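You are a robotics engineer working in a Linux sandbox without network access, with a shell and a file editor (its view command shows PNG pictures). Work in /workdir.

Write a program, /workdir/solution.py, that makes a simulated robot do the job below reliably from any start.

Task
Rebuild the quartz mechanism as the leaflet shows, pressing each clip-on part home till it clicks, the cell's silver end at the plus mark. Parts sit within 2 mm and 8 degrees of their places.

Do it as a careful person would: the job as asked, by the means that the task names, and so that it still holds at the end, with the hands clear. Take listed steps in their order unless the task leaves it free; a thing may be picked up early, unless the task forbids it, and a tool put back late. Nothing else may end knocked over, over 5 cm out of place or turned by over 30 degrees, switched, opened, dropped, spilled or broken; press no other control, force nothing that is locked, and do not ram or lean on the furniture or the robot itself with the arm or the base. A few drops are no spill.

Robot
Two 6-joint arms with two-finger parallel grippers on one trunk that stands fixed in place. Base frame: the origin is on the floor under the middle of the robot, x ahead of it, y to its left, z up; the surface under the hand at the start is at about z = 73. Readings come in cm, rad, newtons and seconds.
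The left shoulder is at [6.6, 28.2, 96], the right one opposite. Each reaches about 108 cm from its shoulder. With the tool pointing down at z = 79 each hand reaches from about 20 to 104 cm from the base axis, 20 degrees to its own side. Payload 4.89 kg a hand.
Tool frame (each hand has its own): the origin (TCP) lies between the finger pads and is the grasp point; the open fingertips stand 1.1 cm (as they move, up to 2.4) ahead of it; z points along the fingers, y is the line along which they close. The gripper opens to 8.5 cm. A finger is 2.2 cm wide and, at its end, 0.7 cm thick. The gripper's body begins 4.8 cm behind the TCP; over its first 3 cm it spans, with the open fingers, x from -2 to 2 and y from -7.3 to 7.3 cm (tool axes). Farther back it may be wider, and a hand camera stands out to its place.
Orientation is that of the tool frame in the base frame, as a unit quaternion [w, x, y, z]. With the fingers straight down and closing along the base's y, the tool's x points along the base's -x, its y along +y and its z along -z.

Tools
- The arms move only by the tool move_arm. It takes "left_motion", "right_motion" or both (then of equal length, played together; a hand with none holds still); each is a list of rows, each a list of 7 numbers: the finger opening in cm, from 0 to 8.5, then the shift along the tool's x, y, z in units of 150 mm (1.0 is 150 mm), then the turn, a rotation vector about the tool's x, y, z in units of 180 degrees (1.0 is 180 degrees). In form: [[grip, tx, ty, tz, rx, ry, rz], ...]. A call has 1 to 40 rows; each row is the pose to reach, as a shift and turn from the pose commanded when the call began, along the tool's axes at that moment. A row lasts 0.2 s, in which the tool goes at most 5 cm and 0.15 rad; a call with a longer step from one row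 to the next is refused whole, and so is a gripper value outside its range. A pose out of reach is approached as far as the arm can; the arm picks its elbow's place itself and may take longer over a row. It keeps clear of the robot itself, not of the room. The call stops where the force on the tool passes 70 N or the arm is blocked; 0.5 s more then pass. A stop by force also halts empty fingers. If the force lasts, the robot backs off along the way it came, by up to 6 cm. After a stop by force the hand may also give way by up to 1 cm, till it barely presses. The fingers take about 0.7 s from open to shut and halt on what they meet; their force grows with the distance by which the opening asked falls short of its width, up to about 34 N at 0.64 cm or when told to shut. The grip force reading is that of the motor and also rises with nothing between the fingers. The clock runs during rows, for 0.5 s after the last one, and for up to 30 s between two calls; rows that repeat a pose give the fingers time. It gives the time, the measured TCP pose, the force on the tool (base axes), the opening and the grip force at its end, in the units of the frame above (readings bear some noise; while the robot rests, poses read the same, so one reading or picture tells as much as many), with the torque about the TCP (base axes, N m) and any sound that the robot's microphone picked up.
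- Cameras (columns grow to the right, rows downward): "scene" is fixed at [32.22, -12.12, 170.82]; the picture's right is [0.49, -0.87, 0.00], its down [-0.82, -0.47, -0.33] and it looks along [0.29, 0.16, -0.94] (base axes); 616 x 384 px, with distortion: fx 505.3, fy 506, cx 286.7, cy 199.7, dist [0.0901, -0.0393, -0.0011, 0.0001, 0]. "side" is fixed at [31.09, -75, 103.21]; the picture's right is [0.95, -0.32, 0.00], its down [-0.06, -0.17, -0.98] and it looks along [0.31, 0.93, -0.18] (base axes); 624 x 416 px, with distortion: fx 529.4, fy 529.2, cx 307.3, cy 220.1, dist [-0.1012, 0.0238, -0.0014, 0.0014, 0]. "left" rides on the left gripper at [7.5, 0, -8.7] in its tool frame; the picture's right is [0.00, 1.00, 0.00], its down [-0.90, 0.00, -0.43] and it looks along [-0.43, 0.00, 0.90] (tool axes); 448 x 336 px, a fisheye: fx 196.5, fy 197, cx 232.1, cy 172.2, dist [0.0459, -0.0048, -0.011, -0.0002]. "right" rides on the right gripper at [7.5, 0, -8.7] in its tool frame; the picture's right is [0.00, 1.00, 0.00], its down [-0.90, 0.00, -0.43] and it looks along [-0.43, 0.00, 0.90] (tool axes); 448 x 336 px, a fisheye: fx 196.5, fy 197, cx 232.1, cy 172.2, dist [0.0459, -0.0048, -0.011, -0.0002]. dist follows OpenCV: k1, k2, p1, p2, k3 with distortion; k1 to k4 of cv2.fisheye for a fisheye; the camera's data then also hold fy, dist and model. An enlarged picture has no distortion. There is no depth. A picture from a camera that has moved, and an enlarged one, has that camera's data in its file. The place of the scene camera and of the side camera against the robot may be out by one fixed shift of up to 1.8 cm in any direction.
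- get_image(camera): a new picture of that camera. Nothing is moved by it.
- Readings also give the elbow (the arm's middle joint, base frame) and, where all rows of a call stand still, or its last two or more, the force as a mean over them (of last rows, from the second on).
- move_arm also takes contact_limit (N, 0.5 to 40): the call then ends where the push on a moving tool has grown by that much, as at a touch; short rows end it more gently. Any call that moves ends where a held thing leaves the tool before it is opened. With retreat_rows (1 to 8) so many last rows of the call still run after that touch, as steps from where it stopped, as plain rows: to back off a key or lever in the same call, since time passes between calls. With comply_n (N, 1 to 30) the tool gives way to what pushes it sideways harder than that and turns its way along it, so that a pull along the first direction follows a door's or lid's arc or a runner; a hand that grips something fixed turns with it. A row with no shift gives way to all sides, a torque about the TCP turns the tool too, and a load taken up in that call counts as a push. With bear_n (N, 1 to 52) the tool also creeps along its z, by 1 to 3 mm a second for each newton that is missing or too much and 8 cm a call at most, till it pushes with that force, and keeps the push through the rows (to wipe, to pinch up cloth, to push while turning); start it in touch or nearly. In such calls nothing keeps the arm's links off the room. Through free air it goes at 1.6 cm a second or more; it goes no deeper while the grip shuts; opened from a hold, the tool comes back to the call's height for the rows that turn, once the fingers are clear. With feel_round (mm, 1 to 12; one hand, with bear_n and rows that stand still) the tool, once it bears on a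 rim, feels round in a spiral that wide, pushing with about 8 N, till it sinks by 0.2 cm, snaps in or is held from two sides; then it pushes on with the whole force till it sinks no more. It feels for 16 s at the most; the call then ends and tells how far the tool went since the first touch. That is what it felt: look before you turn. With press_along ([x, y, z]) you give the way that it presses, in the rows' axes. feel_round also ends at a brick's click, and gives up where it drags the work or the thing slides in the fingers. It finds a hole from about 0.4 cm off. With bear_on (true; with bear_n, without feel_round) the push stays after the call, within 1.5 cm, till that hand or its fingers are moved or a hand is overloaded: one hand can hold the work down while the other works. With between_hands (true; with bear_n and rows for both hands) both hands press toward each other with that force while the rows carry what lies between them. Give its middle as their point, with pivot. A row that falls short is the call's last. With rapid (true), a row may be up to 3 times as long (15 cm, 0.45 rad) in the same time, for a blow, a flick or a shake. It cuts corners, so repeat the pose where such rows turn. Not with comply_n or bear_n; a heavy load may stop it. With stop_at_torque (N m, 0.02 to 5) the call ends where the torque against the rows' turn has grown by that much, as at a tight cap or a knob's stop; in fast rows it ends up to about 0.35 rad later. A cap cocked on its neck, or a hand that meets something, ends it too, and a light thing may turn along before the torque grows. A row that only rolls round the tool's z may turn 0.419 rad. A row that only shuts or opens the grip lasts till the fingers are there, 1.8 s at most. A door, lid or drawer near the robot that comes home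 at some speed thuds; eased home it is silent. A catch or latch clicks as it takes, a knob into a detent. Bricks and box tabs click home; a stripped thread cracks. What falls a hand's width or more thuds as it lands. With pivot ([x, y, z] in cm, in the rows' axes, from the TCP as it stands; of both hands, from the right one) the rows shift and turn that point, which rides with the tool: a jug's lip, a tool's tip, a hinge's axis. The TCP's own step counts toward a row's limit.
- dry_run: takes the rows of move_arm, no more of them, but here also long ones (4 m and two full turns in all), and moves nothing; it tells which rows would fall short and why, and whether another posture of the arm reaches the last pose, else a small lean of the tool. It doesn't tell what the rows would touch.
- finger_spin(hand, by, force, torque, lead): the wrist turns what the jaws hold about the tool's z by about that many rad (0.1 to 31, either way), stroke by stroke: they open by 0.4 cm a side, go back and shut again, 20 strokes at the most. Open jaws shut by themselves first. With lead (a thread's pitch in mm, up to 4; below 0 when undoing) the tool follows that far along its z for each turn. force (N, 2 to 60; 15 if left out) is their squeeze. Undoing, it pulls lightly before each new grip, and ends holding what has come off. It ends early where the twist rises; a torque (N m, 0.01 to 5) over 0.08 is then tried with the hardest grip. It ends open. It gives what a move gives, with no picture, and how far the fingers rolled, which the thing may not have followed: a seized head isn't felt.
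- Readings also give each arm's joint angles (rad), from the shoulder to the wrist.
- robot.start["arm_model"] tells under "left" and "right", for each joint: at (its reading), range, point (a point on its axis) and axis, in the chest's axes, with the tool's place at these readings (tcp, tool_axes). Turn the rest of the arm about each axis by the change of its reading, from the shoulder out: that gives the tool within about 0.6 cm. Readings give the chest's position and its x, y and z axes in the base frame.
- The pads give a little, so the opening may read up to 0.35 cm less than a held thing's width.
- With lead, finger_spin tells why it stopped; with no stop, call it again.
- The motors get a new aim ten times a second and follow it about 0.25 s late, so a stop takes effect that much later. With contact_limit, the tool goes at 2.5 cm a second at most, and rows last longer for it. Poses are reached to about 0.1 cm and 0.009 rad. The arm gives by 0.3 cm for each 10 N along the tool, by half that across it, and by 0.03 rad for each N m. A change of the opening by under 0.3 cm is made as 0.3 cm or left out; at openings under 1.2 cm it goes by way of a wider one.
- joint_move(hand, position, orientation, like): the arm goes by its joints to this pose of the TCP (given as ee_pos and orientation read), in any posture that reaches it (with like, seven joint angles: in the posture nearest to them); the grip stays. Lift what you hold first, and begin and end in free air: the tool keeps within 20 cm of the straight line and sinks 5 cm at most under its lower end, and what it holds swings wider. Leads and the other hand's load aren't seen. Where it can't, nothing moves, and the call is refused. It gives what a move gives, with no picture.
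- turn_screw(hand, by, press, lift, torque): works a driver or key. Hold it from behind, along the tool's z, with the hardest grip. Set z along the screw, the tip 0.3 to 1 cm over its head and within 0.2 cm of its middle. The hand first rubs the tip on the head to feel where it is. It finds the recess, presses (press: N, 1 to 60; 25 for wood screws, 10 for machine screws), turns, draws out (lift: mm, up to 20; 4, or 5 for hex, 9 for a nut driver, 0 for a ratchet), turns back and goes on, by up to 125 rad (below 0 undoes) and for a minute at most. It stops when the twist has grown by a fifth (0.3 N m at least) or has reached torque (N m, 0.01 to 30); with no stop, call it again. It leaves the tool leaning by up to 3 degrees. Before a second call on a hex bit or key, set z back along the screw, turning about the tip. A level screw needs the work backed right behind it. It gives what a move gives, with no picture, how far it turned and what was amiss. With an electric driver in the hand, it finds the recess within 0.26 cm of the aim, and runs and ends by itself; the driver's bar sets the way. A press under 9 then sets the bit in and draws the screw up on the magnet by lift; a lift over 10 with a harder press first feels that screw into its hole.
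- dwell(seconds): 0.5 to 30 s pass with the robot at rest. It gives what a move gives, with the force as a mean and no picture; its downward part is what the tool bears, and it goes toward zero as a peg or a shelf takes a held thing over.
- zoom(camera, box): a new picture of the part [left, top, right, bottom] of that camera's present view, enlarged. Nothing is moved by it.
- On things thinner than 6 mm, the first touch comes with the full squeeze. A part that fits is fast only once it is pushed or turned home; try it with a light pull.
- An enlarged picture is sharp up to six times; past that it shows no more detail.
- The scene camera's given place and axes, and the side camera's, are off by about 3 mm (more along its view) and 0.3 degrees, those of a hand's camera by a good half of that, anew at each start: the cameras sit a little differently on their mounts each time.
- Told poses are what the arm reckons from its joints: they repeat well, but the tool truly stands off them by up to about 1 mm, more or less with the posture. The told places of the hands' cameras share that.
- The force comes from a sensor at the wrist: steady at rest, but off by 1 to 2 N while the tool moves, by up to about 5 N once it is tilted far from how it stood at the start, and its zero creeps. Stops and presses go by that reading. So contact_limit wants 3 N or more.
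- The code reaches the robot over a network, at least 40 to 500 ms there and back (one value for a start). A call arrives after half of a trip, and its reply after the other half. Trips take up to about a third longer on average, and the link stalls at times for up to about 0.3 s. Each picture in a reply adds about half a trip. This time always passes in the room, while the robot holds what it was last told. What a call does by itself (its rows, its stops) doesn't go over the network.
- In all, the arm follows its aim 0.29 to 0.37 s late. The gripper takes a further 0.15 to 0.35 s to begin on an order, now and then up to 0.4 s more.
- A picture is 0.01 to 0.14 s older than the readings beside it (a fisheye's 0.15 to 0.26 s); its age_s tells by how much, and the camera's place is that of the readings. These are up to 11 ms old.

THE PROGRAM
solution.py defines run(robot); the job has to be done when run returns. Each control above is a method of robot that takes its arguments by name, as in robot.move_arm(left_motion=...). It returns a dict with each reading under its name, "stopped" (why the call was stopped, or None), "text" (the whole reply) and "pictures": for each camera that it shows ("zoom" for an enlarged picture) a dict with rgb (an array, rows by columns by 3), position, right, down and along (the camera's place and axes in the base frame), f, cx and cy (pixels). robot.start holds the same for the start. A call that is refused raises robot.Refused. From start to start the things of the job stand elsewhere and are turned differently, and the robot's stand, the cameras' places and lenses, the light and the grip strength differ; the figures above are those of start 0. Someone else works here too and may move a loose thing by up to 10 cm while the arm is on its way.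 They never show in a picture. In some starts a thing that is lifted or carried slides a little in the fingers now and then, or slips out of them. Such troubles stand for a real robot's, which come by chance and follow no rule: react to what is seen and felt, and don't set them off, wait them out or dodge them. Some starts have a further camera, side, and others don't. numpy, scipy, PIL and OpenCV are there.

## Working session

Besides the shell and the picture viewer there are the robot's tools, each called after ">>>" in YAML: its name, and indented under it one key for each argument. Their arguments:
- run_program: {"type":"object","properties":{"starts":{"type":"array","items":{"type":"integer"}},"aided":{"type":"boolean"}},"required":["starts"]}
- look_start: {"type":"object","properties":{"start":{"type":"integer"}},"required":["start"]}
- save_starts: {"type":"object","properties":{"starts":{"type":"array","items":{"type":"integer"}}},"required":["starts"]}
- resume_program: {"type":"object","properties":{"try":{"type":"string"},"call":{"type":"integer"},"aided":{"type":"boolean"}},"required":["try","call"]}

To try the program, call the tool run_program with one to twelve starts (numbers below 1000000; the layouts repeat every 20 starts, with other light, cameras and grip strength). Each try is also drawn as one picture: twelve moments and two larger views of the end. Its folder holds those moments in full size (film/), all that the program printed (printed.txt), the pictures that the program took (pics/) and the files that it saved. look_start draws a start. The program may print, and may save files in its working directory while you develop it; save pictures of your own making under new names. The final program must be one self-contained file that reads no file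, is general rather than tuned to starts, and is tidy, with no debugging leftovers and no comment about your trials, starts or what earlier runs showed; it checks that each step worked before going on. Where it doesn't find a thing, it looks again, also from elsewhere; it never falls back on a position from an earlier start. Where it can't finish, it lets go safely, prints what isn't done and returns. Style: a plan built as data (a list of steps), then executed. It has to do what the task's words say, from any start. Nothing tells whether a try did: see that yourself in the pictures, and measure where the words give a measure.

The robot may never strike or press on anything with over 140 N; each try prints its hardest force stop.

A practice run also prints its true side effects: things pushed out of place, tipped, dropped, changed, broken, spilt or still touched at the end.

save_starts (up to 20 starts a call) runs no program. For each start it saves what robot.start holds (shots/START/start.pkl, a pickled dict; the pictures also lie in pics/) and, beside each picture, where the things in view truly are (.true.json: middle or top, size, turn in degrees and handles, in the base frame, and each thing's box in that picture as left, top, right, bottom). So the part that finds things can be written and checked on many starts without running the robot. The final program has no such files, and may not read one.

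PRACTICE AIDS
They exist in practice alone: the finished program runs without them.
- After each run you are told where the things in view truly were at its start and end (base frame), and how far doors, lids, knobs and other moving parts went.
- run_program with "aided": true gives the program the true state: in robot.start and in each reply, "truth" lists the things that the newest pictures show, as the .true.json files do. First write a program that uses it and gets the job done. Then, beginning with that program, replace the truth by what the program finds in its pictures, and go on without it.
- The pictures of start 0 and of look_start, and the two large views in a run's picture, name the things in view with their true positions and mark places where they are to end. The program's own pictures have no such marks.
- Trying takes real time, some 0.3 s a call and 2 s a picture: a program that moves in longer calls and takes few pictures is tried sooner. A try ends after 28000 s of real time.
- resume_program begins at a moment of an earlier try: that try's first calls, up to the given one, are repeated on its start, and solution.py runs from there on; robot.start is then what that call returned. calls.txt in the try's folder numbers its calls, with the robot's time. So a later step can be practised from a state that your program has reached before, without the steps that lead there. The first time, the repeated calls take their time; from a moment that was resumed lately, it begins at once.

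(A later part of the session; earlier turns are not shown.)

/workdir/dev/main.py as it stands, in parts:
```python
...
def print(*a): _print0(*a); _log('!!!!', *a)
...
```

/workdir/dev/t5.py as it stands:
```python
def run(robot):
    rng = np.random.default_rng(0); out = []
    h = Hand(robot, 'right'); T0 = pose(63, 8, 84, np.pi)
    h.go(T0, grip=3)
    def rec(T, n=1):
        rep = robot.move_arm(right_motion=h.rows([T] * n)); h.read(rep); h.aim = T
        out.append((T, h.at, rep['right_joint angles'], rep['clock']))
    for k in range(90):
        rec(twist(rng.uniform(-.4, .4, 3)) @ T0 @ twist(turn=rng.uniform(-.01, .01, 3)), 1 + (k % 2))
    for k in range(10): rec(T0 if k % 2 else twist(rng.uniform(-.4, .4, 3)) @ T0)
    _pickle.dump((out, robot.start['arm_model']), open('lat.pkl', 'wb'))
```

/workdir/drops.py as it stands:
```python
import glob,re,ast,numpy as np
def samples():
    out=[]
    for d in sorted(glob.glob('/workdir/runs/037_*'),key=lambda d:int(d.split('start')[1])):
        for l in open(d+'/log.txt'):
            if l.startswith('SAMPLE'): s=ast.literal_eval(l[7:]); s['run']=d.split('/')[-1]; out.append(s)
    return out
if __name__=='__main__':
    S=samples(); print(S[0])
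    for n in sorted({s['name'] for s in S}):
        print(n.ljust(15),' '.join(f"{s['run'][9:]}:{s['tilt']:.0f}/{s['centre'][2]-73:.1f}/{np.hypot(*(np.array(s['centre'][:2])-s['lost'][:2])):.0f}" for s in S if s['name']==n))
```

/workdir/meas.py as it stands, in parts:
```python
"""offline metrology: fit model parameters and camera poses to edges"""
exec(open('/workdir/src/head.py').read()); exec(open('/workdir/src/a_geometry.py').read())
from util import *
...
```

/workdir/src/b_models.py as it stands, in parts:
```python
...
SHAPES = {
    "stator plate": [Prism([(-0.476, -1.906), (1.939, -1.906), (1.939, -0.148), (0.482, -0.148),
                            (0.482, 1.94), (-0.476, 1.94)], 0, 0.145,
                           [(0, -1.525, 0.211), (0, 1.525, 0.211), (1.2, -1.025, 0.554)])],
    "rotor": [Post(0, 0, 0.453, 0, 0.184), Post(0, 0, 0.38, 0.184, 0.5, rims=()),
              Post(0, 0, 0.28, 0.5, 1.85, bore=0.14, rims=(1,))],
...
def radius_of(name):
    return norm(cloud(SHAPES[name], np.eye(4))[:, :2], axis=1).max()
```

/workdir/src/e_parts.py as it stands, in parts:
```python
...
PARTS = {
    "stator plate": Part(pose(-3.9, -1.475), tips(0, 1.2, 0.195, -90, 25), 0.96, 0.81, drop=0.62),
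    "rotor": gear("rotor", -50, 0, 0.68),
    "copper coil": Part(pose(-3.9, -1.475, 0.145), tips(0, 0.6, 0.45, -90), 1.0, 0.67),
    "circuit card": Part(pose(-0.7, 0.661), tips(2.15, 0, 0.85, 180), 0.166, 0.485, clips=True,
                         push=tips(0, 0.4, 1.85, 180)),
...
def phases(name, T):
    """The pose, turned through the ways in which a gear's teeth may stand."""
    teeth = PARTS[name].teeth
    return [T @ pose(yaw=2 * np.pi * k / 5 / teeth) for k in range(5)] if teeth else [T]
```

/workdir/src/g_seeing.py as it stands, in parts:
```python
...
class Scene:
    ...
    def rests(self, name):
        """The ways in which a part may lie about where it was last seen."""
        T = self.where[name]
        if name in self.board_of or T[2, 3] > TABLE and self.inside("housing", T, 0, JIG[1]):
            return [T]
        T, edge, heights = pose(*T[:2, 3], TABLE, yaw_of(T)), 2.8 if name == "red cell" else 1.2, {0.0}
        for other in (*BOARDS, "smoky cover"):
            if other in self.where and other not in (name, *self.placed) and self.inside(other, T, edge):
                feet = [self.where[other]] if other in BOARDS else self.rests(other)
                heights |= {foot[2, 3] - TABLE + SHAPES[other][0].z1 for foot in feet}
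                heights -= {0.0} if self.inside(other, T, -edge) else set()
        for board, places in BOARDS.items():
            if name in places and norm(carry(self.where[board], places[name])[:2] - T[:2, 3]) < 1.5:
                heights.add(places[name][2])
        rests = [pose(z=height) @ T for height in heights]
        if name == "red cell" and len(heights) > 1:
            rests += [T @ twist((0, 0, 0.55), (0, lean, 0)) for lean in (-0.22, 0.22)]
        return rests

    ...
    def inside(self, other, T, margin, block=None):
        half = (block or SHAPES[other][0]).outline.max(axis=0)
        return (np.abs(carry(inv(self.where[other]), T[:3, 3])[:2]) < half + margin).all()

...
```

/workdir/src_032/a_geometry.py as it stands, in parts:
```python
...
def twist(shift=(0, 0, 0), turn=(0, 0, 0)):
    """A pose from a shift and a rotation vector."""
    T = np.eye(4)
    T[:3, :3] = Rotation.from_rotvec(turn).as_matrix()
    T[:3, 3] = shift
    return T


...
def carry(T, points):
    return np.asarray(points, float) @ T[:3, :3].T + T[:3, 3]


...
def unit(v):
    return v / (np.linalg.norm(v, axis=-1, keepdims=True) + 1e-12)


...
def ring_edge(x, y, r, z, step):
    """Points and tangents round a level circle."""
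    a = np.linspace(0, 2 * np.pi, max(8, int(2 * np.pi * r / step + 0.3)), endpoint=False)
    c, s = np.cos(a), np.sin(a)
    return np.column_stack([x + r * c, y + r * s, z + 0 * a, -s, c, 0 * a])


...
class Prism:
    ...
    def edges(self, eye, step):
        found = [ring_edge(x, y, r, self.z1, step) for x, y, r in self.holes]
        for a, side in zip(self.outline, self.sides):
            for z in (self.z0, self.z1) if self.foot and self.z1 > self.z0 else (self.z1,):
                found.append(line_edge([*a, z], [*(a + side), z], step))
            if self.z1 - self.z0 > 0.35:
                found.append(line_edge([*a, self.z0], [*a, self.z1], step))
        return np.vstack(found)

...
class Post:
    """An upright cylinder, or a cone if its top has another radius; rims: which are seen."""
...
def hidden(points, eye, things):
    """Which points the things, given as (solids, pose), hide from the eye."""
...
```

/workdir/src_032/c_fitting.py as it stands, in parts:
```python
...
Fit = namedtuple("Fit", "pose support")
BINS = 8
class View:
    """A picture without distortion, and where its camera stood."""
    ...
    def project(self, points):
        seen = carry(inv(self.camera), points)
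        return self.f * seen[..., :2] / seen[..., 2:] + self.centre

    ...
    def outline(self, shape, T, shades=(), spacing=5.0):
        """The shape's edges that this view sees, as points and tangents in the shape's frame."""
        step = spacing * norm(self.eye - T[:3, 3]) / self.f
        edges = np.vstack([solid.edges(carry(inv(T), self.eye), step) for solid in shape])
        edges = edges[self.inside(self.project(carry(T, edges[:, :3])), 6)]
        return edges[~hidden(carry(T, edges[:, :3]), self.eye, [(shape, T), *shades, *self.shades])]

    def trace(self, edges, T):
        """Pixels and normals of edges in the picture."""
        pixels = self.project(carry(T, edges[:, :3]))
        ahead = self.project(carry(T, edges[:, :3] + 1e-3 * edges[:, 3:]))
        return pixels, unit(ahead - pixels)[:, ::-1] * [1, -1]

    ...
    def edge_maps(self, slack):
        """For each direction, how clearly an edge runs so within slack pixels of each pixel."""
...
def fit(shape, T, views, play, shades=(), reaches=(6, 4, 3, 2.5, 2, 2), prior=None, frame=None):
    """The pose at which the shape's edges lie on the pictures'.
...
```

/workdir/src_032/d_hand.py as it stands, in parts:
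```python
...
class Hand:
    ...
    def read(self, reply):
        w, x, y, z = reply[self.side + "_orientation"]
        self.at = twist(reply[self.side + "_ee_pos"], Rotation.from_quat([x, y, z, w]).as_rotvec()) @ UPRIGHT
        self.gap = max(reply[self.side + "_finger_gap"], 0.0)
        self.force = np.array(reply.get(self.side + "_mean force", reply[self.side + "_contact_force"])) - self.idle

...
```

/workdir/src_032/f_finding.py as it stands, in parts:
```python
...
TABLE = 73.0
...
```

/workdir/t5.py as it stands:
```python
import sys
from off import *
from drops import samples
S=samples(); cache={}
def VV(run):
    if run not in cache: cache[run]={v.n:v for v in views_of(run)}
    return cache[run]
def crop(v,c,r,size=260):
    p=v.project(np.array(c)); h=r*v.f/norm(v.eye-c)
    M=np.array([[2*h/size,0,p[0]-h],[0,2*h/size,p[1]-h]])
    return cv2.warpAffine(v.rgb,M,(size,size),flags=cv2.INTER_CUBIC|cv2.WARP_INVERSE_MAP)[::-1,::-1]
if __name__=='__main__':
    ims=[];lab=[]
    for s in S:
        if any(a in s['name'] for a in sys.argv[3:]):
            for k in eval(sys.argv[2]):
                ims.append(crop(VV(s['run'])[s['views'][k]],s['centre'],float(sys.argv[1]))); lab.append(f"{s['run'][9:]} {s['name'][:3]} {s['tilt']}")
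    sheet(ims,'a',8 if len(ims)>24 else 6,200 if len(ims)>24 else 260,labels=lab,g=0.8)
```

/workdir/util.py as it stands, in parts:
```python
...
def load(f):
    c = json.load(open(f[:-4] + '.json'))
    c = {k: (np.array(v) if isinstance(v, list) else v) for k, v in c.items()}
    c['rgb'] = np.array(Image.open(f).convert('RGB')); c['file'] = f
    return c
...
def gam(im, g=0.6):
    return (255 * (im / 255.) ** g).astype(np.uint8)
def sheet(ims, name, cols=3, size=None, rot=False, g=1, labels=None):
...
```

View /workdir/v/a.png

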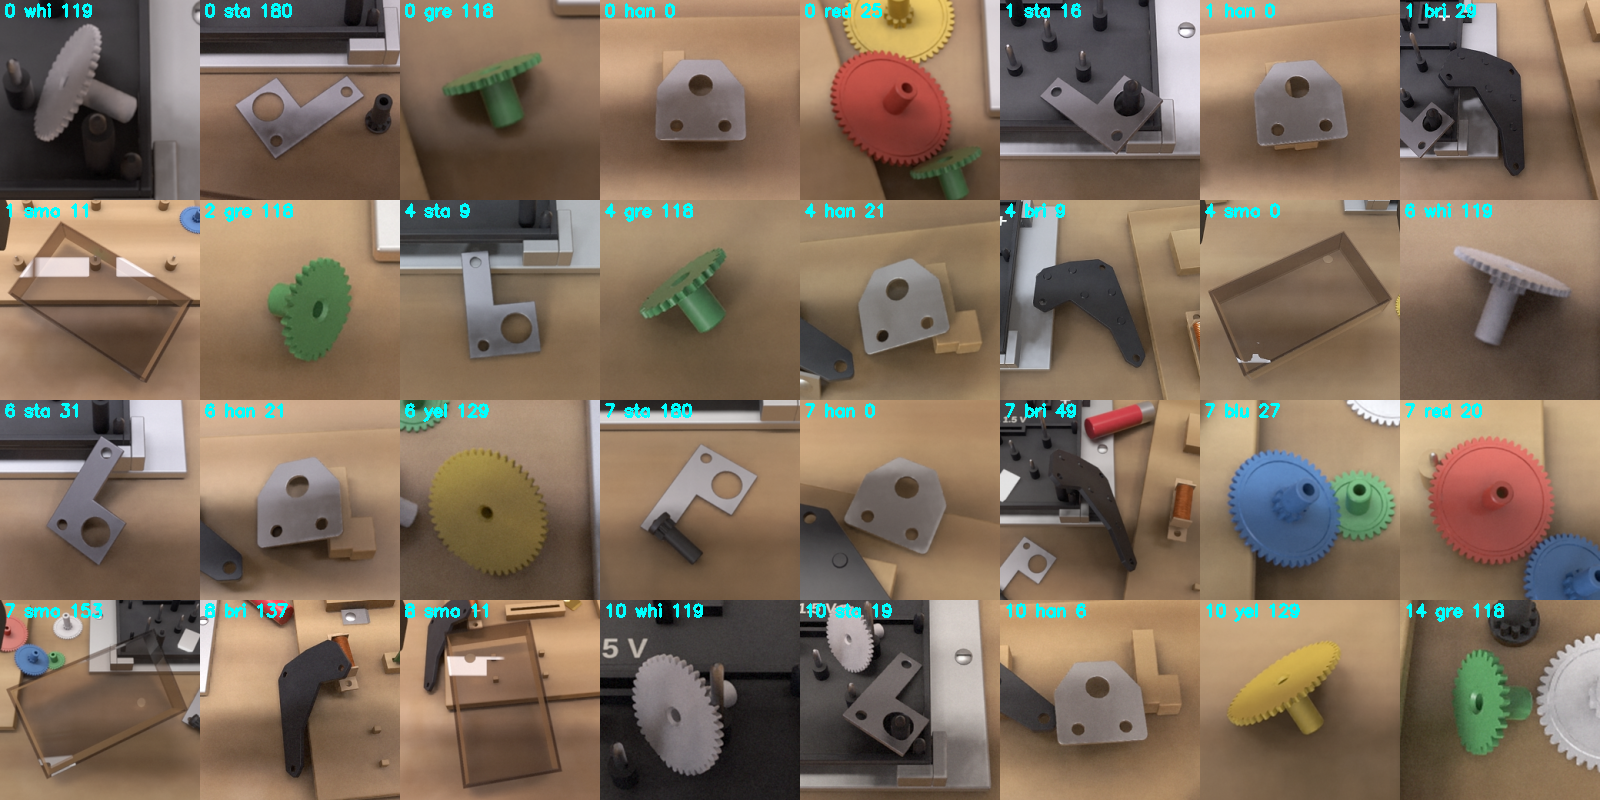

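```bash
cd /workdir
python3 - <<'E'
import re
p='/workdir/src/a_geometry.py'; s=open(p).read()
s=s.replace('''        found = [ring_edge(x, y, r, self.z1, step) for x, y, r in self.holes]
        for a, side in zip(self.outline, self.sides):
            for z in (self.z0, self.z1) if self.foot and self.z1 > self.z0 else (self.z1,):''','''        face = self.z1 if eye[2] > self.z0 else self.z0
        found = [ring_edge(x, y, r, face, step) for x, y, r in self.holes]
        for a, side in zip(self.outline, self.sides):
            for z in (self.z0, self.z1) if self.foot and self.z1 > self.z0 else (face,):''')
open(p,'w').write(s)
E
cat > loc.py <<'E'
from off import *
import time
def ring(x,y,r,z): return Post(x,y,r,z-1e-3,z,rims=(1,))
LYING=twist(turn=(np.pi/2,0,0))
FULL=dict(SHAPES)
def shrunk(view, scale):
    rgb = cv2.resize(view.rgb, None, fx=scale, fy=scale, interpolation=cv2.INTER_AREA)
    cx, cy = (view.centre + 0.5) * scale - 0.5
    return View(dict(rgb=rgb, f=view.f * scale, cx=cx, cy=cy), view.camera, view.shades)
def bounds(shape):
    P=np.vstack([solid.edges(np.array([30.,20,40]),.1)[:,:3] for solid in shape]); mid=(P.min(0)+P.max(0))/2
    return mid, norm(P-mid,axis=1).max()
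def rough_poses(shape, views, around, reach, count, keep=60):
    middle, size = bounds(shape)
    views = [shrunk(v, min(24 * norm(v.eye - around) / v.f / size, 1)) for v in views]
    span = np.arange(-reach, reach, size / 16)
    layers = [np.array(list(product(around[0] + span, around[1] + span, np.arange(z, z + 2.2, size / 12)))) for z in (TABLE, TABLE + 2.2)]
    outlines, found = {}, []
    pad = 80
    maps = [np.pad(v.edge_maps(1), ((0, 0), (pad, pad), (pad, pad))) for v in views]
    spots = [[np.round(v.project(places).clip(-30, v.size + 30)).astype(int) + pad for v in views] for places in layers]
    windows = [[(px.min(0), px.max(0) + 1, *(px - px.min(0)).T[::-1]) for px in layer] for layer in spots]
    for turn in Rotation.random(count, random_state=1).as_rotvec():
        for places, layer in zip(layers, windows):
            centre = places[len(places)//2] * 0 + (places[0] + places[-1]) / 2
            T, score = twist(centre, turn) @ twist(-middle), 0
            for view, edge_map, (low, high, rows, columns) in zip(views, maps, layer):
                eye = carry(inv(T), view.eye)
                key = tuple(np.round(5 * unit(eye - middle)))
                if key not in outlines:
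                    edges = np.vstack([solid.edges(eye, size / 6) for solid in shape])
                    edges = edges[~hidden(edges[:, :3], eye, [(shape, np.eye(4))])]
                    outlines[key] = edges[::1 + len(edges) // 100]
                pixels, normals = view.trace(outlines[key], T)
                bins = np.round(np.arctan2(normals[:, 1], normals[:, 0]) * BINS / np.pi).astype(int) % BINS
                offsets = np.round(pixels - view.project(centre)).astype(int)
                total = sum(edge_map[k, v + low[1]:v + high[1], u + low[0]:u + high[0]] for k, (u, v) in zip(bins, offsets))
                score = score + total[rows, columns] / len(bins)
            found.append(Fit(twist(places[score.argmax()] - centre) @ T, score.max() / len(views)))
    found.sort(key=lambda m: -m.support)
    return views, found[:keep]
def locate(name, views, around, reach, log=False):
    shape=FULL[name]; middle,size=bounds(shape); t=time.time()
    small, found = rough_poses(shape, views, around, reach, 1200 if PARTS[name].teeth is not None or name=='red cell' else 10000)
    play=[.5]*3+[.3]*3; t1=time.time()
    def refine(T,vs,reaches): return fit(shape,T,vs,play,reaches=reaches,frame=T@twist(middle))
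    mid=sorted((refine(m.pose,small,(4,3,3,2,2,1.5)) for m in found),key=lambda m:-m.support)
    fine=sorted((refine(P,views,(6,4,3,2.5,2,2)) for m in mid[:8] for P in phases(name,m.pose)),key=lambda m:-m.support)
    if log: print('   rough',round(found[0].support,2),'mid',[round(m.support,2) for m in mid[:3]],'fine',[round(m.support,2) for m in fine[:3]],f'{t1-t:.0f}s+{time.time()-t1:.0f}s')
    return fine[0]
def overlay(v,shape,T,c,r,size=400):
    p=v.project(np.array(c)); h=r*v.f/norm(v.eye-c); k=size/(2*h)
    M=np.array([[1/k,0,p[0]-h],[0,1/k,p[1]-h]]); im=gam(cv2.warpAffine(v.rgb,M,(size,size),flags=cv2.INTER_CUBIC|cv2.WARP_INVERSE_MAP),.75)
    if shape:
        E=v.outline(shape,T,(),3)
        if len(E):
            for u,w in np.round((v.trace(E,T)[0]-p+h)*k).astype(int):
                if 0<=u<size-1 and 0<=w<size-1: im[w:w+2,u:u+2]=(0,255,255)
    return im[::-1,::-1]
E
cat > t7.py <<'E'
from loc import *
from t5 import S,VV
import sys
out={}
for s in S:
    if (s['run'][9:],s['name'][:3]) in [('1','sil'),('7','gol'),('16','cir'),('14','cir'),('10','cop'),('6','whi'),('2','set'),('2','rot')]:
        V=[VV(s['run'])[n] for n in s['views']]; c=np.array(s['centre'])+[.5,-.4,0]
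        f=locate(s['name'],V,c,1.5,True); T=f.pose
        print(s['run'],s['name'],s['tilt'],round(np.degrees(np.arccos(T[2,2]))),carry(T,bounds(FULL[s['name']])[0])-s['centre'],flush=True); out[s['run'],s['name']]=(T,s)
pickle.dump(out,open('t7.pkl','wb'))
sheet([overlay(VV(s['run'])[s['views'][1]],FULL[s['name']],T,s['centre'],radius_of(s['name'])+1) for T,s in out.values()],'a',4,400)
E
python3 t7.py
```

```text
   rough 0.72 mid [0.88, 0.85, 0.84] fine [0.69, 0.69, 0.61] 31s+1s
037_start1 silver contact 90 91 [ 0.016  0.066 -0.059]
   rough 0.66 mid [0.93, 0.91, 0.91] fine [0.83, 0.83, 0.82] 4s+1s
037_start2 rotor 95 97 [-0.113 -0.019 -0.035]
   rough 0.78 mid [0.95, 0.95, 0.95] fine [0.63, 0.62, 0.59] 6s+1s
037_start2 setting wheel 180 179 [-0.038 -0.003 -0.141]
   rough 0.53 mid [0.75, 0.74, 0.74] fine [0.43, 0.43, 0.42] 4s+3s
037_start6 white gear 119 123 [-0.178  0.03  -0.104]
   rough 0.71 mid [0.91, 0.91, 0.9] fine [0.71, 0.71, 0.71] 31s+1s
037_start7 gold contact 90 89 [-0.003 -0.152 -0.14 ]
   rough 0.62 mid [0.83, 0.8, 0.79] fine [0.77, 0.77, 0.77] 20s+1s
037_start10 copper coil 90 90 [-0.01   0.034 -0.097]
   rough 0.77 mid [0.97, 0.97, 0.96] fine [0.66, 0.66, 0.66] 14s+1s
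037_start14 circuit card 76 103 [ 0.003 -0.074  0.148]
   rough 0.65 mid [0.92, 0.92, 0.91] fine [0.55, 0.52, 0.52] 13s+1s
037_start16 circuit card 64 66 [-0.017  0.031 -0.142]
```

View /workdir/v/a.png

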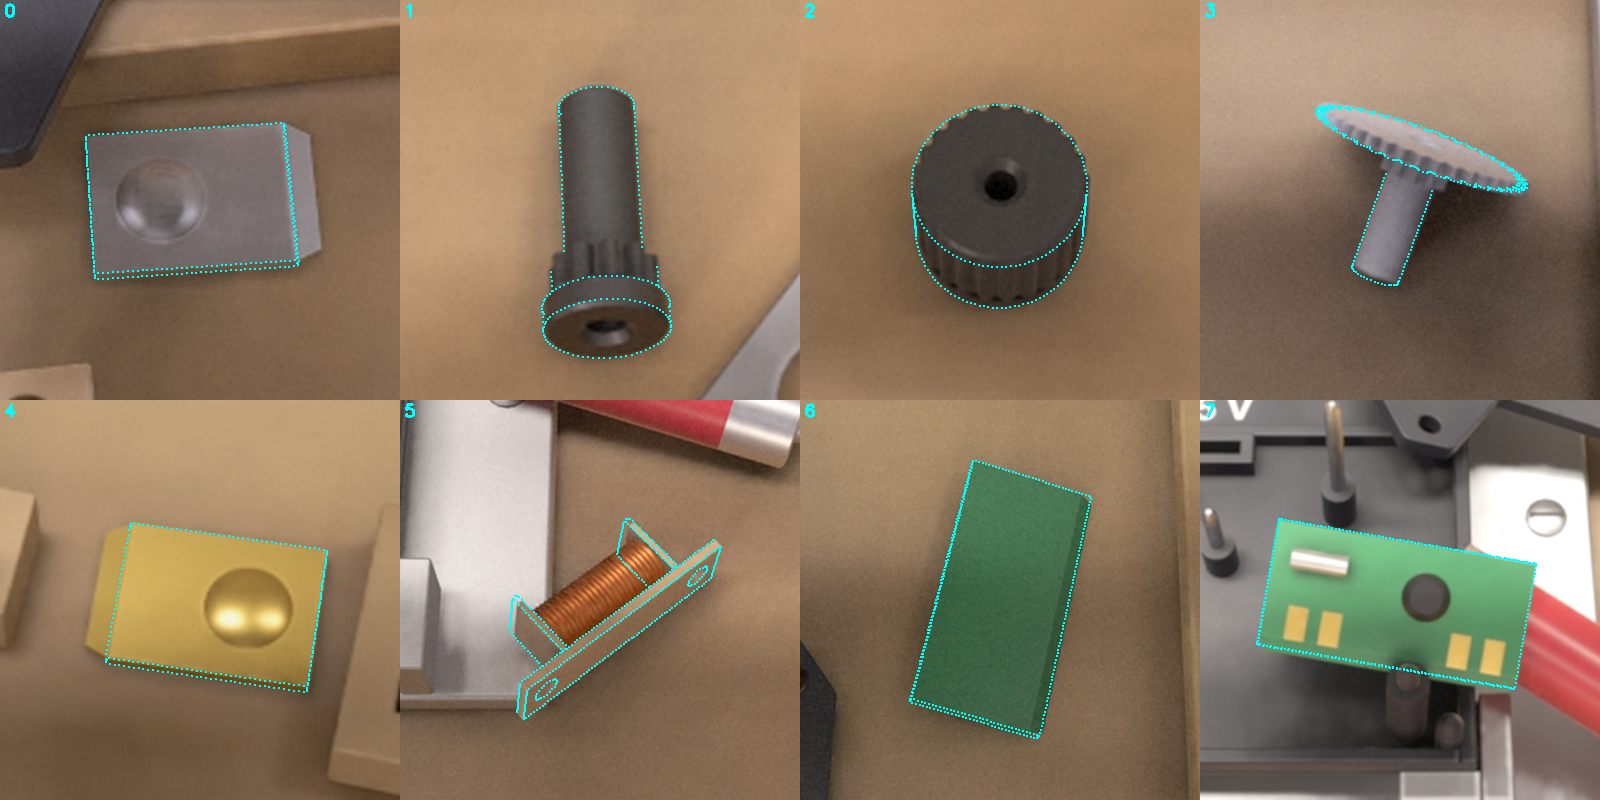

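```bash
cd /workdir && cat > t8.py <<'E'
from loc import *
from t5 import S,VV
out=pickle.load(open('t7.pkl','rb'))
def rect(v,T,ax,off,u,w,k):
    U,W=np.meshgrid(np.arange(u[0],u[1],1/k),np.arange(w[1],w[0],-1/k)); P=np.zeros((*U.shape,3)); P[...,ax[0]]=U; P[...,ax[1]]=W; P[...,3-sum(ax)]=off
    im=gam(cv2.remap(v.rgb,v.project(carry(T,P)).astype(np.float32),None,cv2.INTER_CUBIC),.75)
    st=.5 if k>60 else 1
    for a in np.arange(np.ceil(u[0]/st)*st,u[1],st):
        for b in np.arange(np.ceil(w[0]/st)*st,w[1],st): cv2.drawMarker(im,(int(round((a-u[0])*k)),int(round((w[1]-b)*k))),(255,0,0) if a or b else (0,0,255),0,7)
    return im
if __name__=='__main__':
  ims=[]
  for key in [('037_start16','circuit card'),('037_start14','circuit card')]:
    T,s=out[key]; v=VV(s['run'])[s['views'][1]]; e=carry(inv(T),v.eye); print(key,T[:3,2],e)
    ims.append(rect(v,T,(0,2),.083*np.sign(e[1]),(-2,2),(-.4,2.2),200))
  row=[]
  for key in [('037_start1','silver contact'),('037_start7','gold contact')]:
    T,s=out[key]
    for k in (0,1):
      v=VV(s['run'])[s['views'][k]]; e=carry(inv(T),v.eye); print(key,e)
      row.append(rect(v,T,(1,2),.064*np.sign(e[0]),(-1,1),(-.4,2.4),200))
  Image.fromarray(np.vstack([np.hstack(ims),np.hstack(row)])).save('v/a.png')
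E
python3 t8.py
```

```text
('037_start16', 'circuit card') [ 0.897 -0.175  0.406] [ -0.631 -18.863   1.227]
('037_start14', 'circuit card') [-0.218 -0.95  -0.223] [  7.356 -17.647  -1.729]
('037_start1', 'silver contact') [17.259  4.002 -5.531]
('037_start1', 'silver contact') [17.365  7.236  0.052]
('037_start7', 'gold contact') [-17.325  -5.452  -3.904]
('037_start7', 'gold contact') [-17.238  -7.266   2.073]
```

View /workdir/v/a.png

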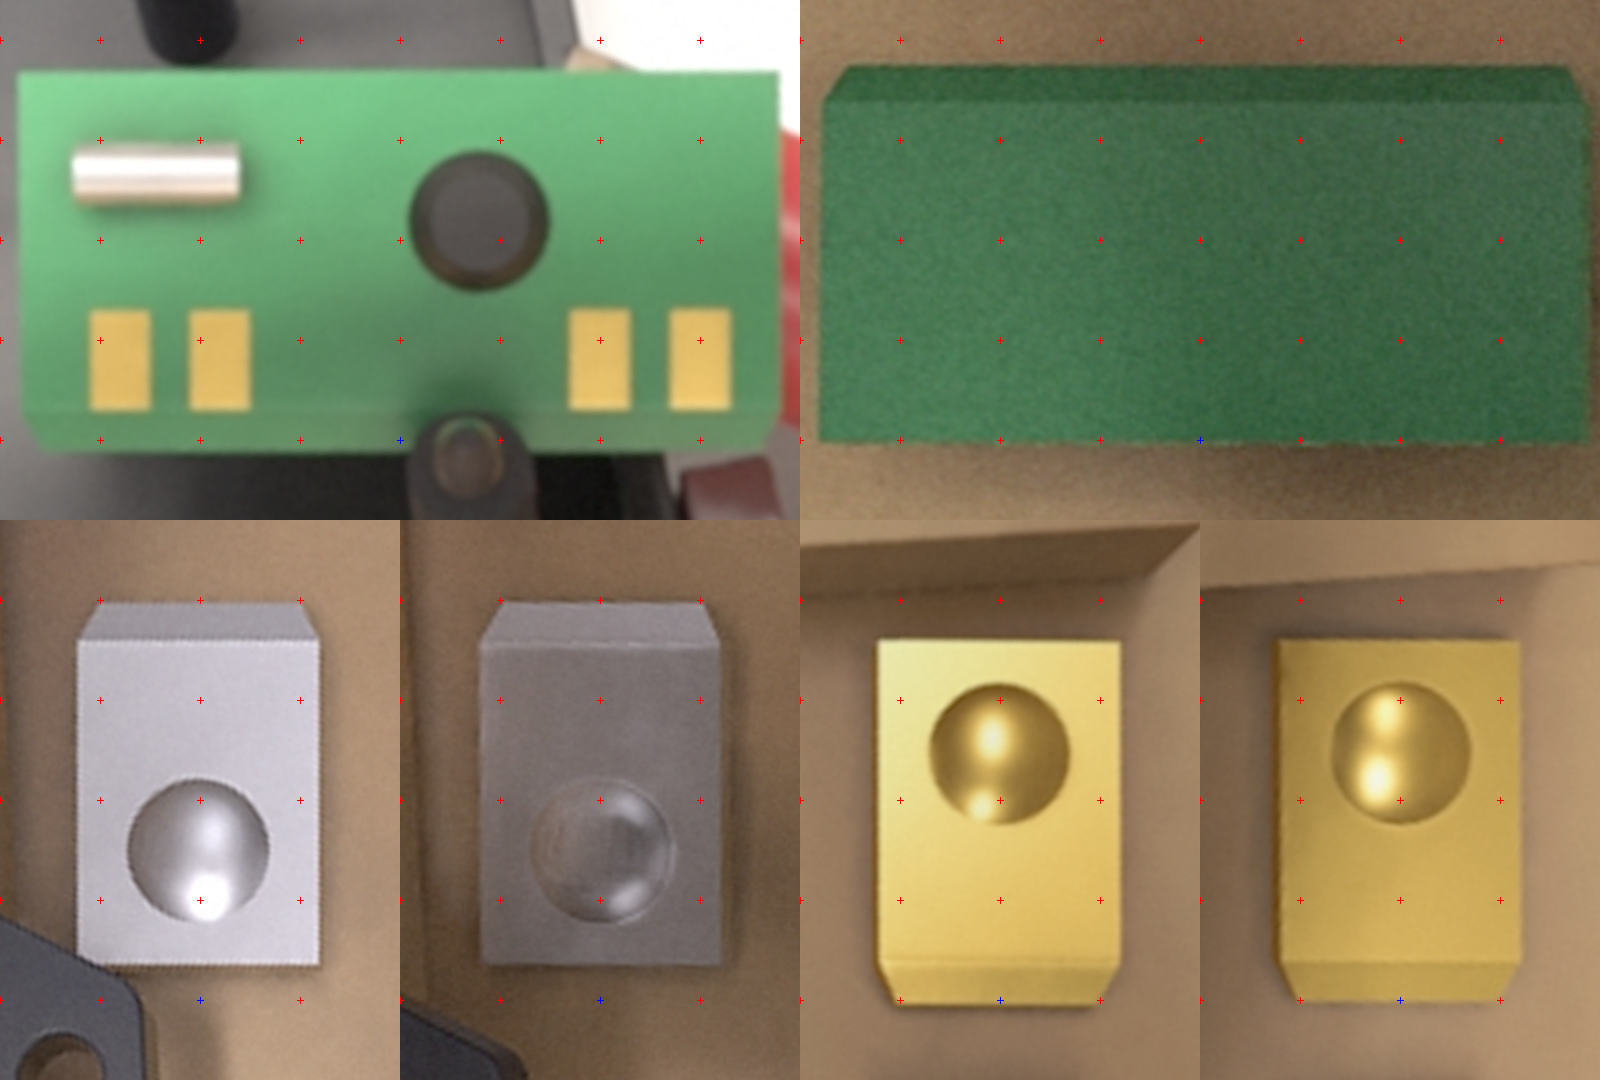

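```bash
cd /workdir && cat > t9.py <<'E'
from t8 import *
ims=[]
for run in ['037_start2','037_start14']:
    W=pickle.load(open(f'runs/{run}/where0.pkl','rb')); B=W['parts board']
    V=list(VV(run).values())[-16:]
    V=[v for v in V if v.inside(v.project(carry(B,(0,3,1))),60)]
    v=max(V,key=lambda v:v.inside(v.project(carry(B,[(x,y,1) for x in range(-9,10) for y in range(-3,9)]))).mean())
    print(carry(inv(B),v.eye))
    ims.append(rect(v,B,(0,1),1.86,(-10.5,10.5),(-3.5,9),59))
Image.fromarray(np.vstack(ims)).save('v/a.png')
E
python3 t9.py
```

```text
[-3.436 -5.172 44.776]
[ 4.85  11.657 44.639]
```

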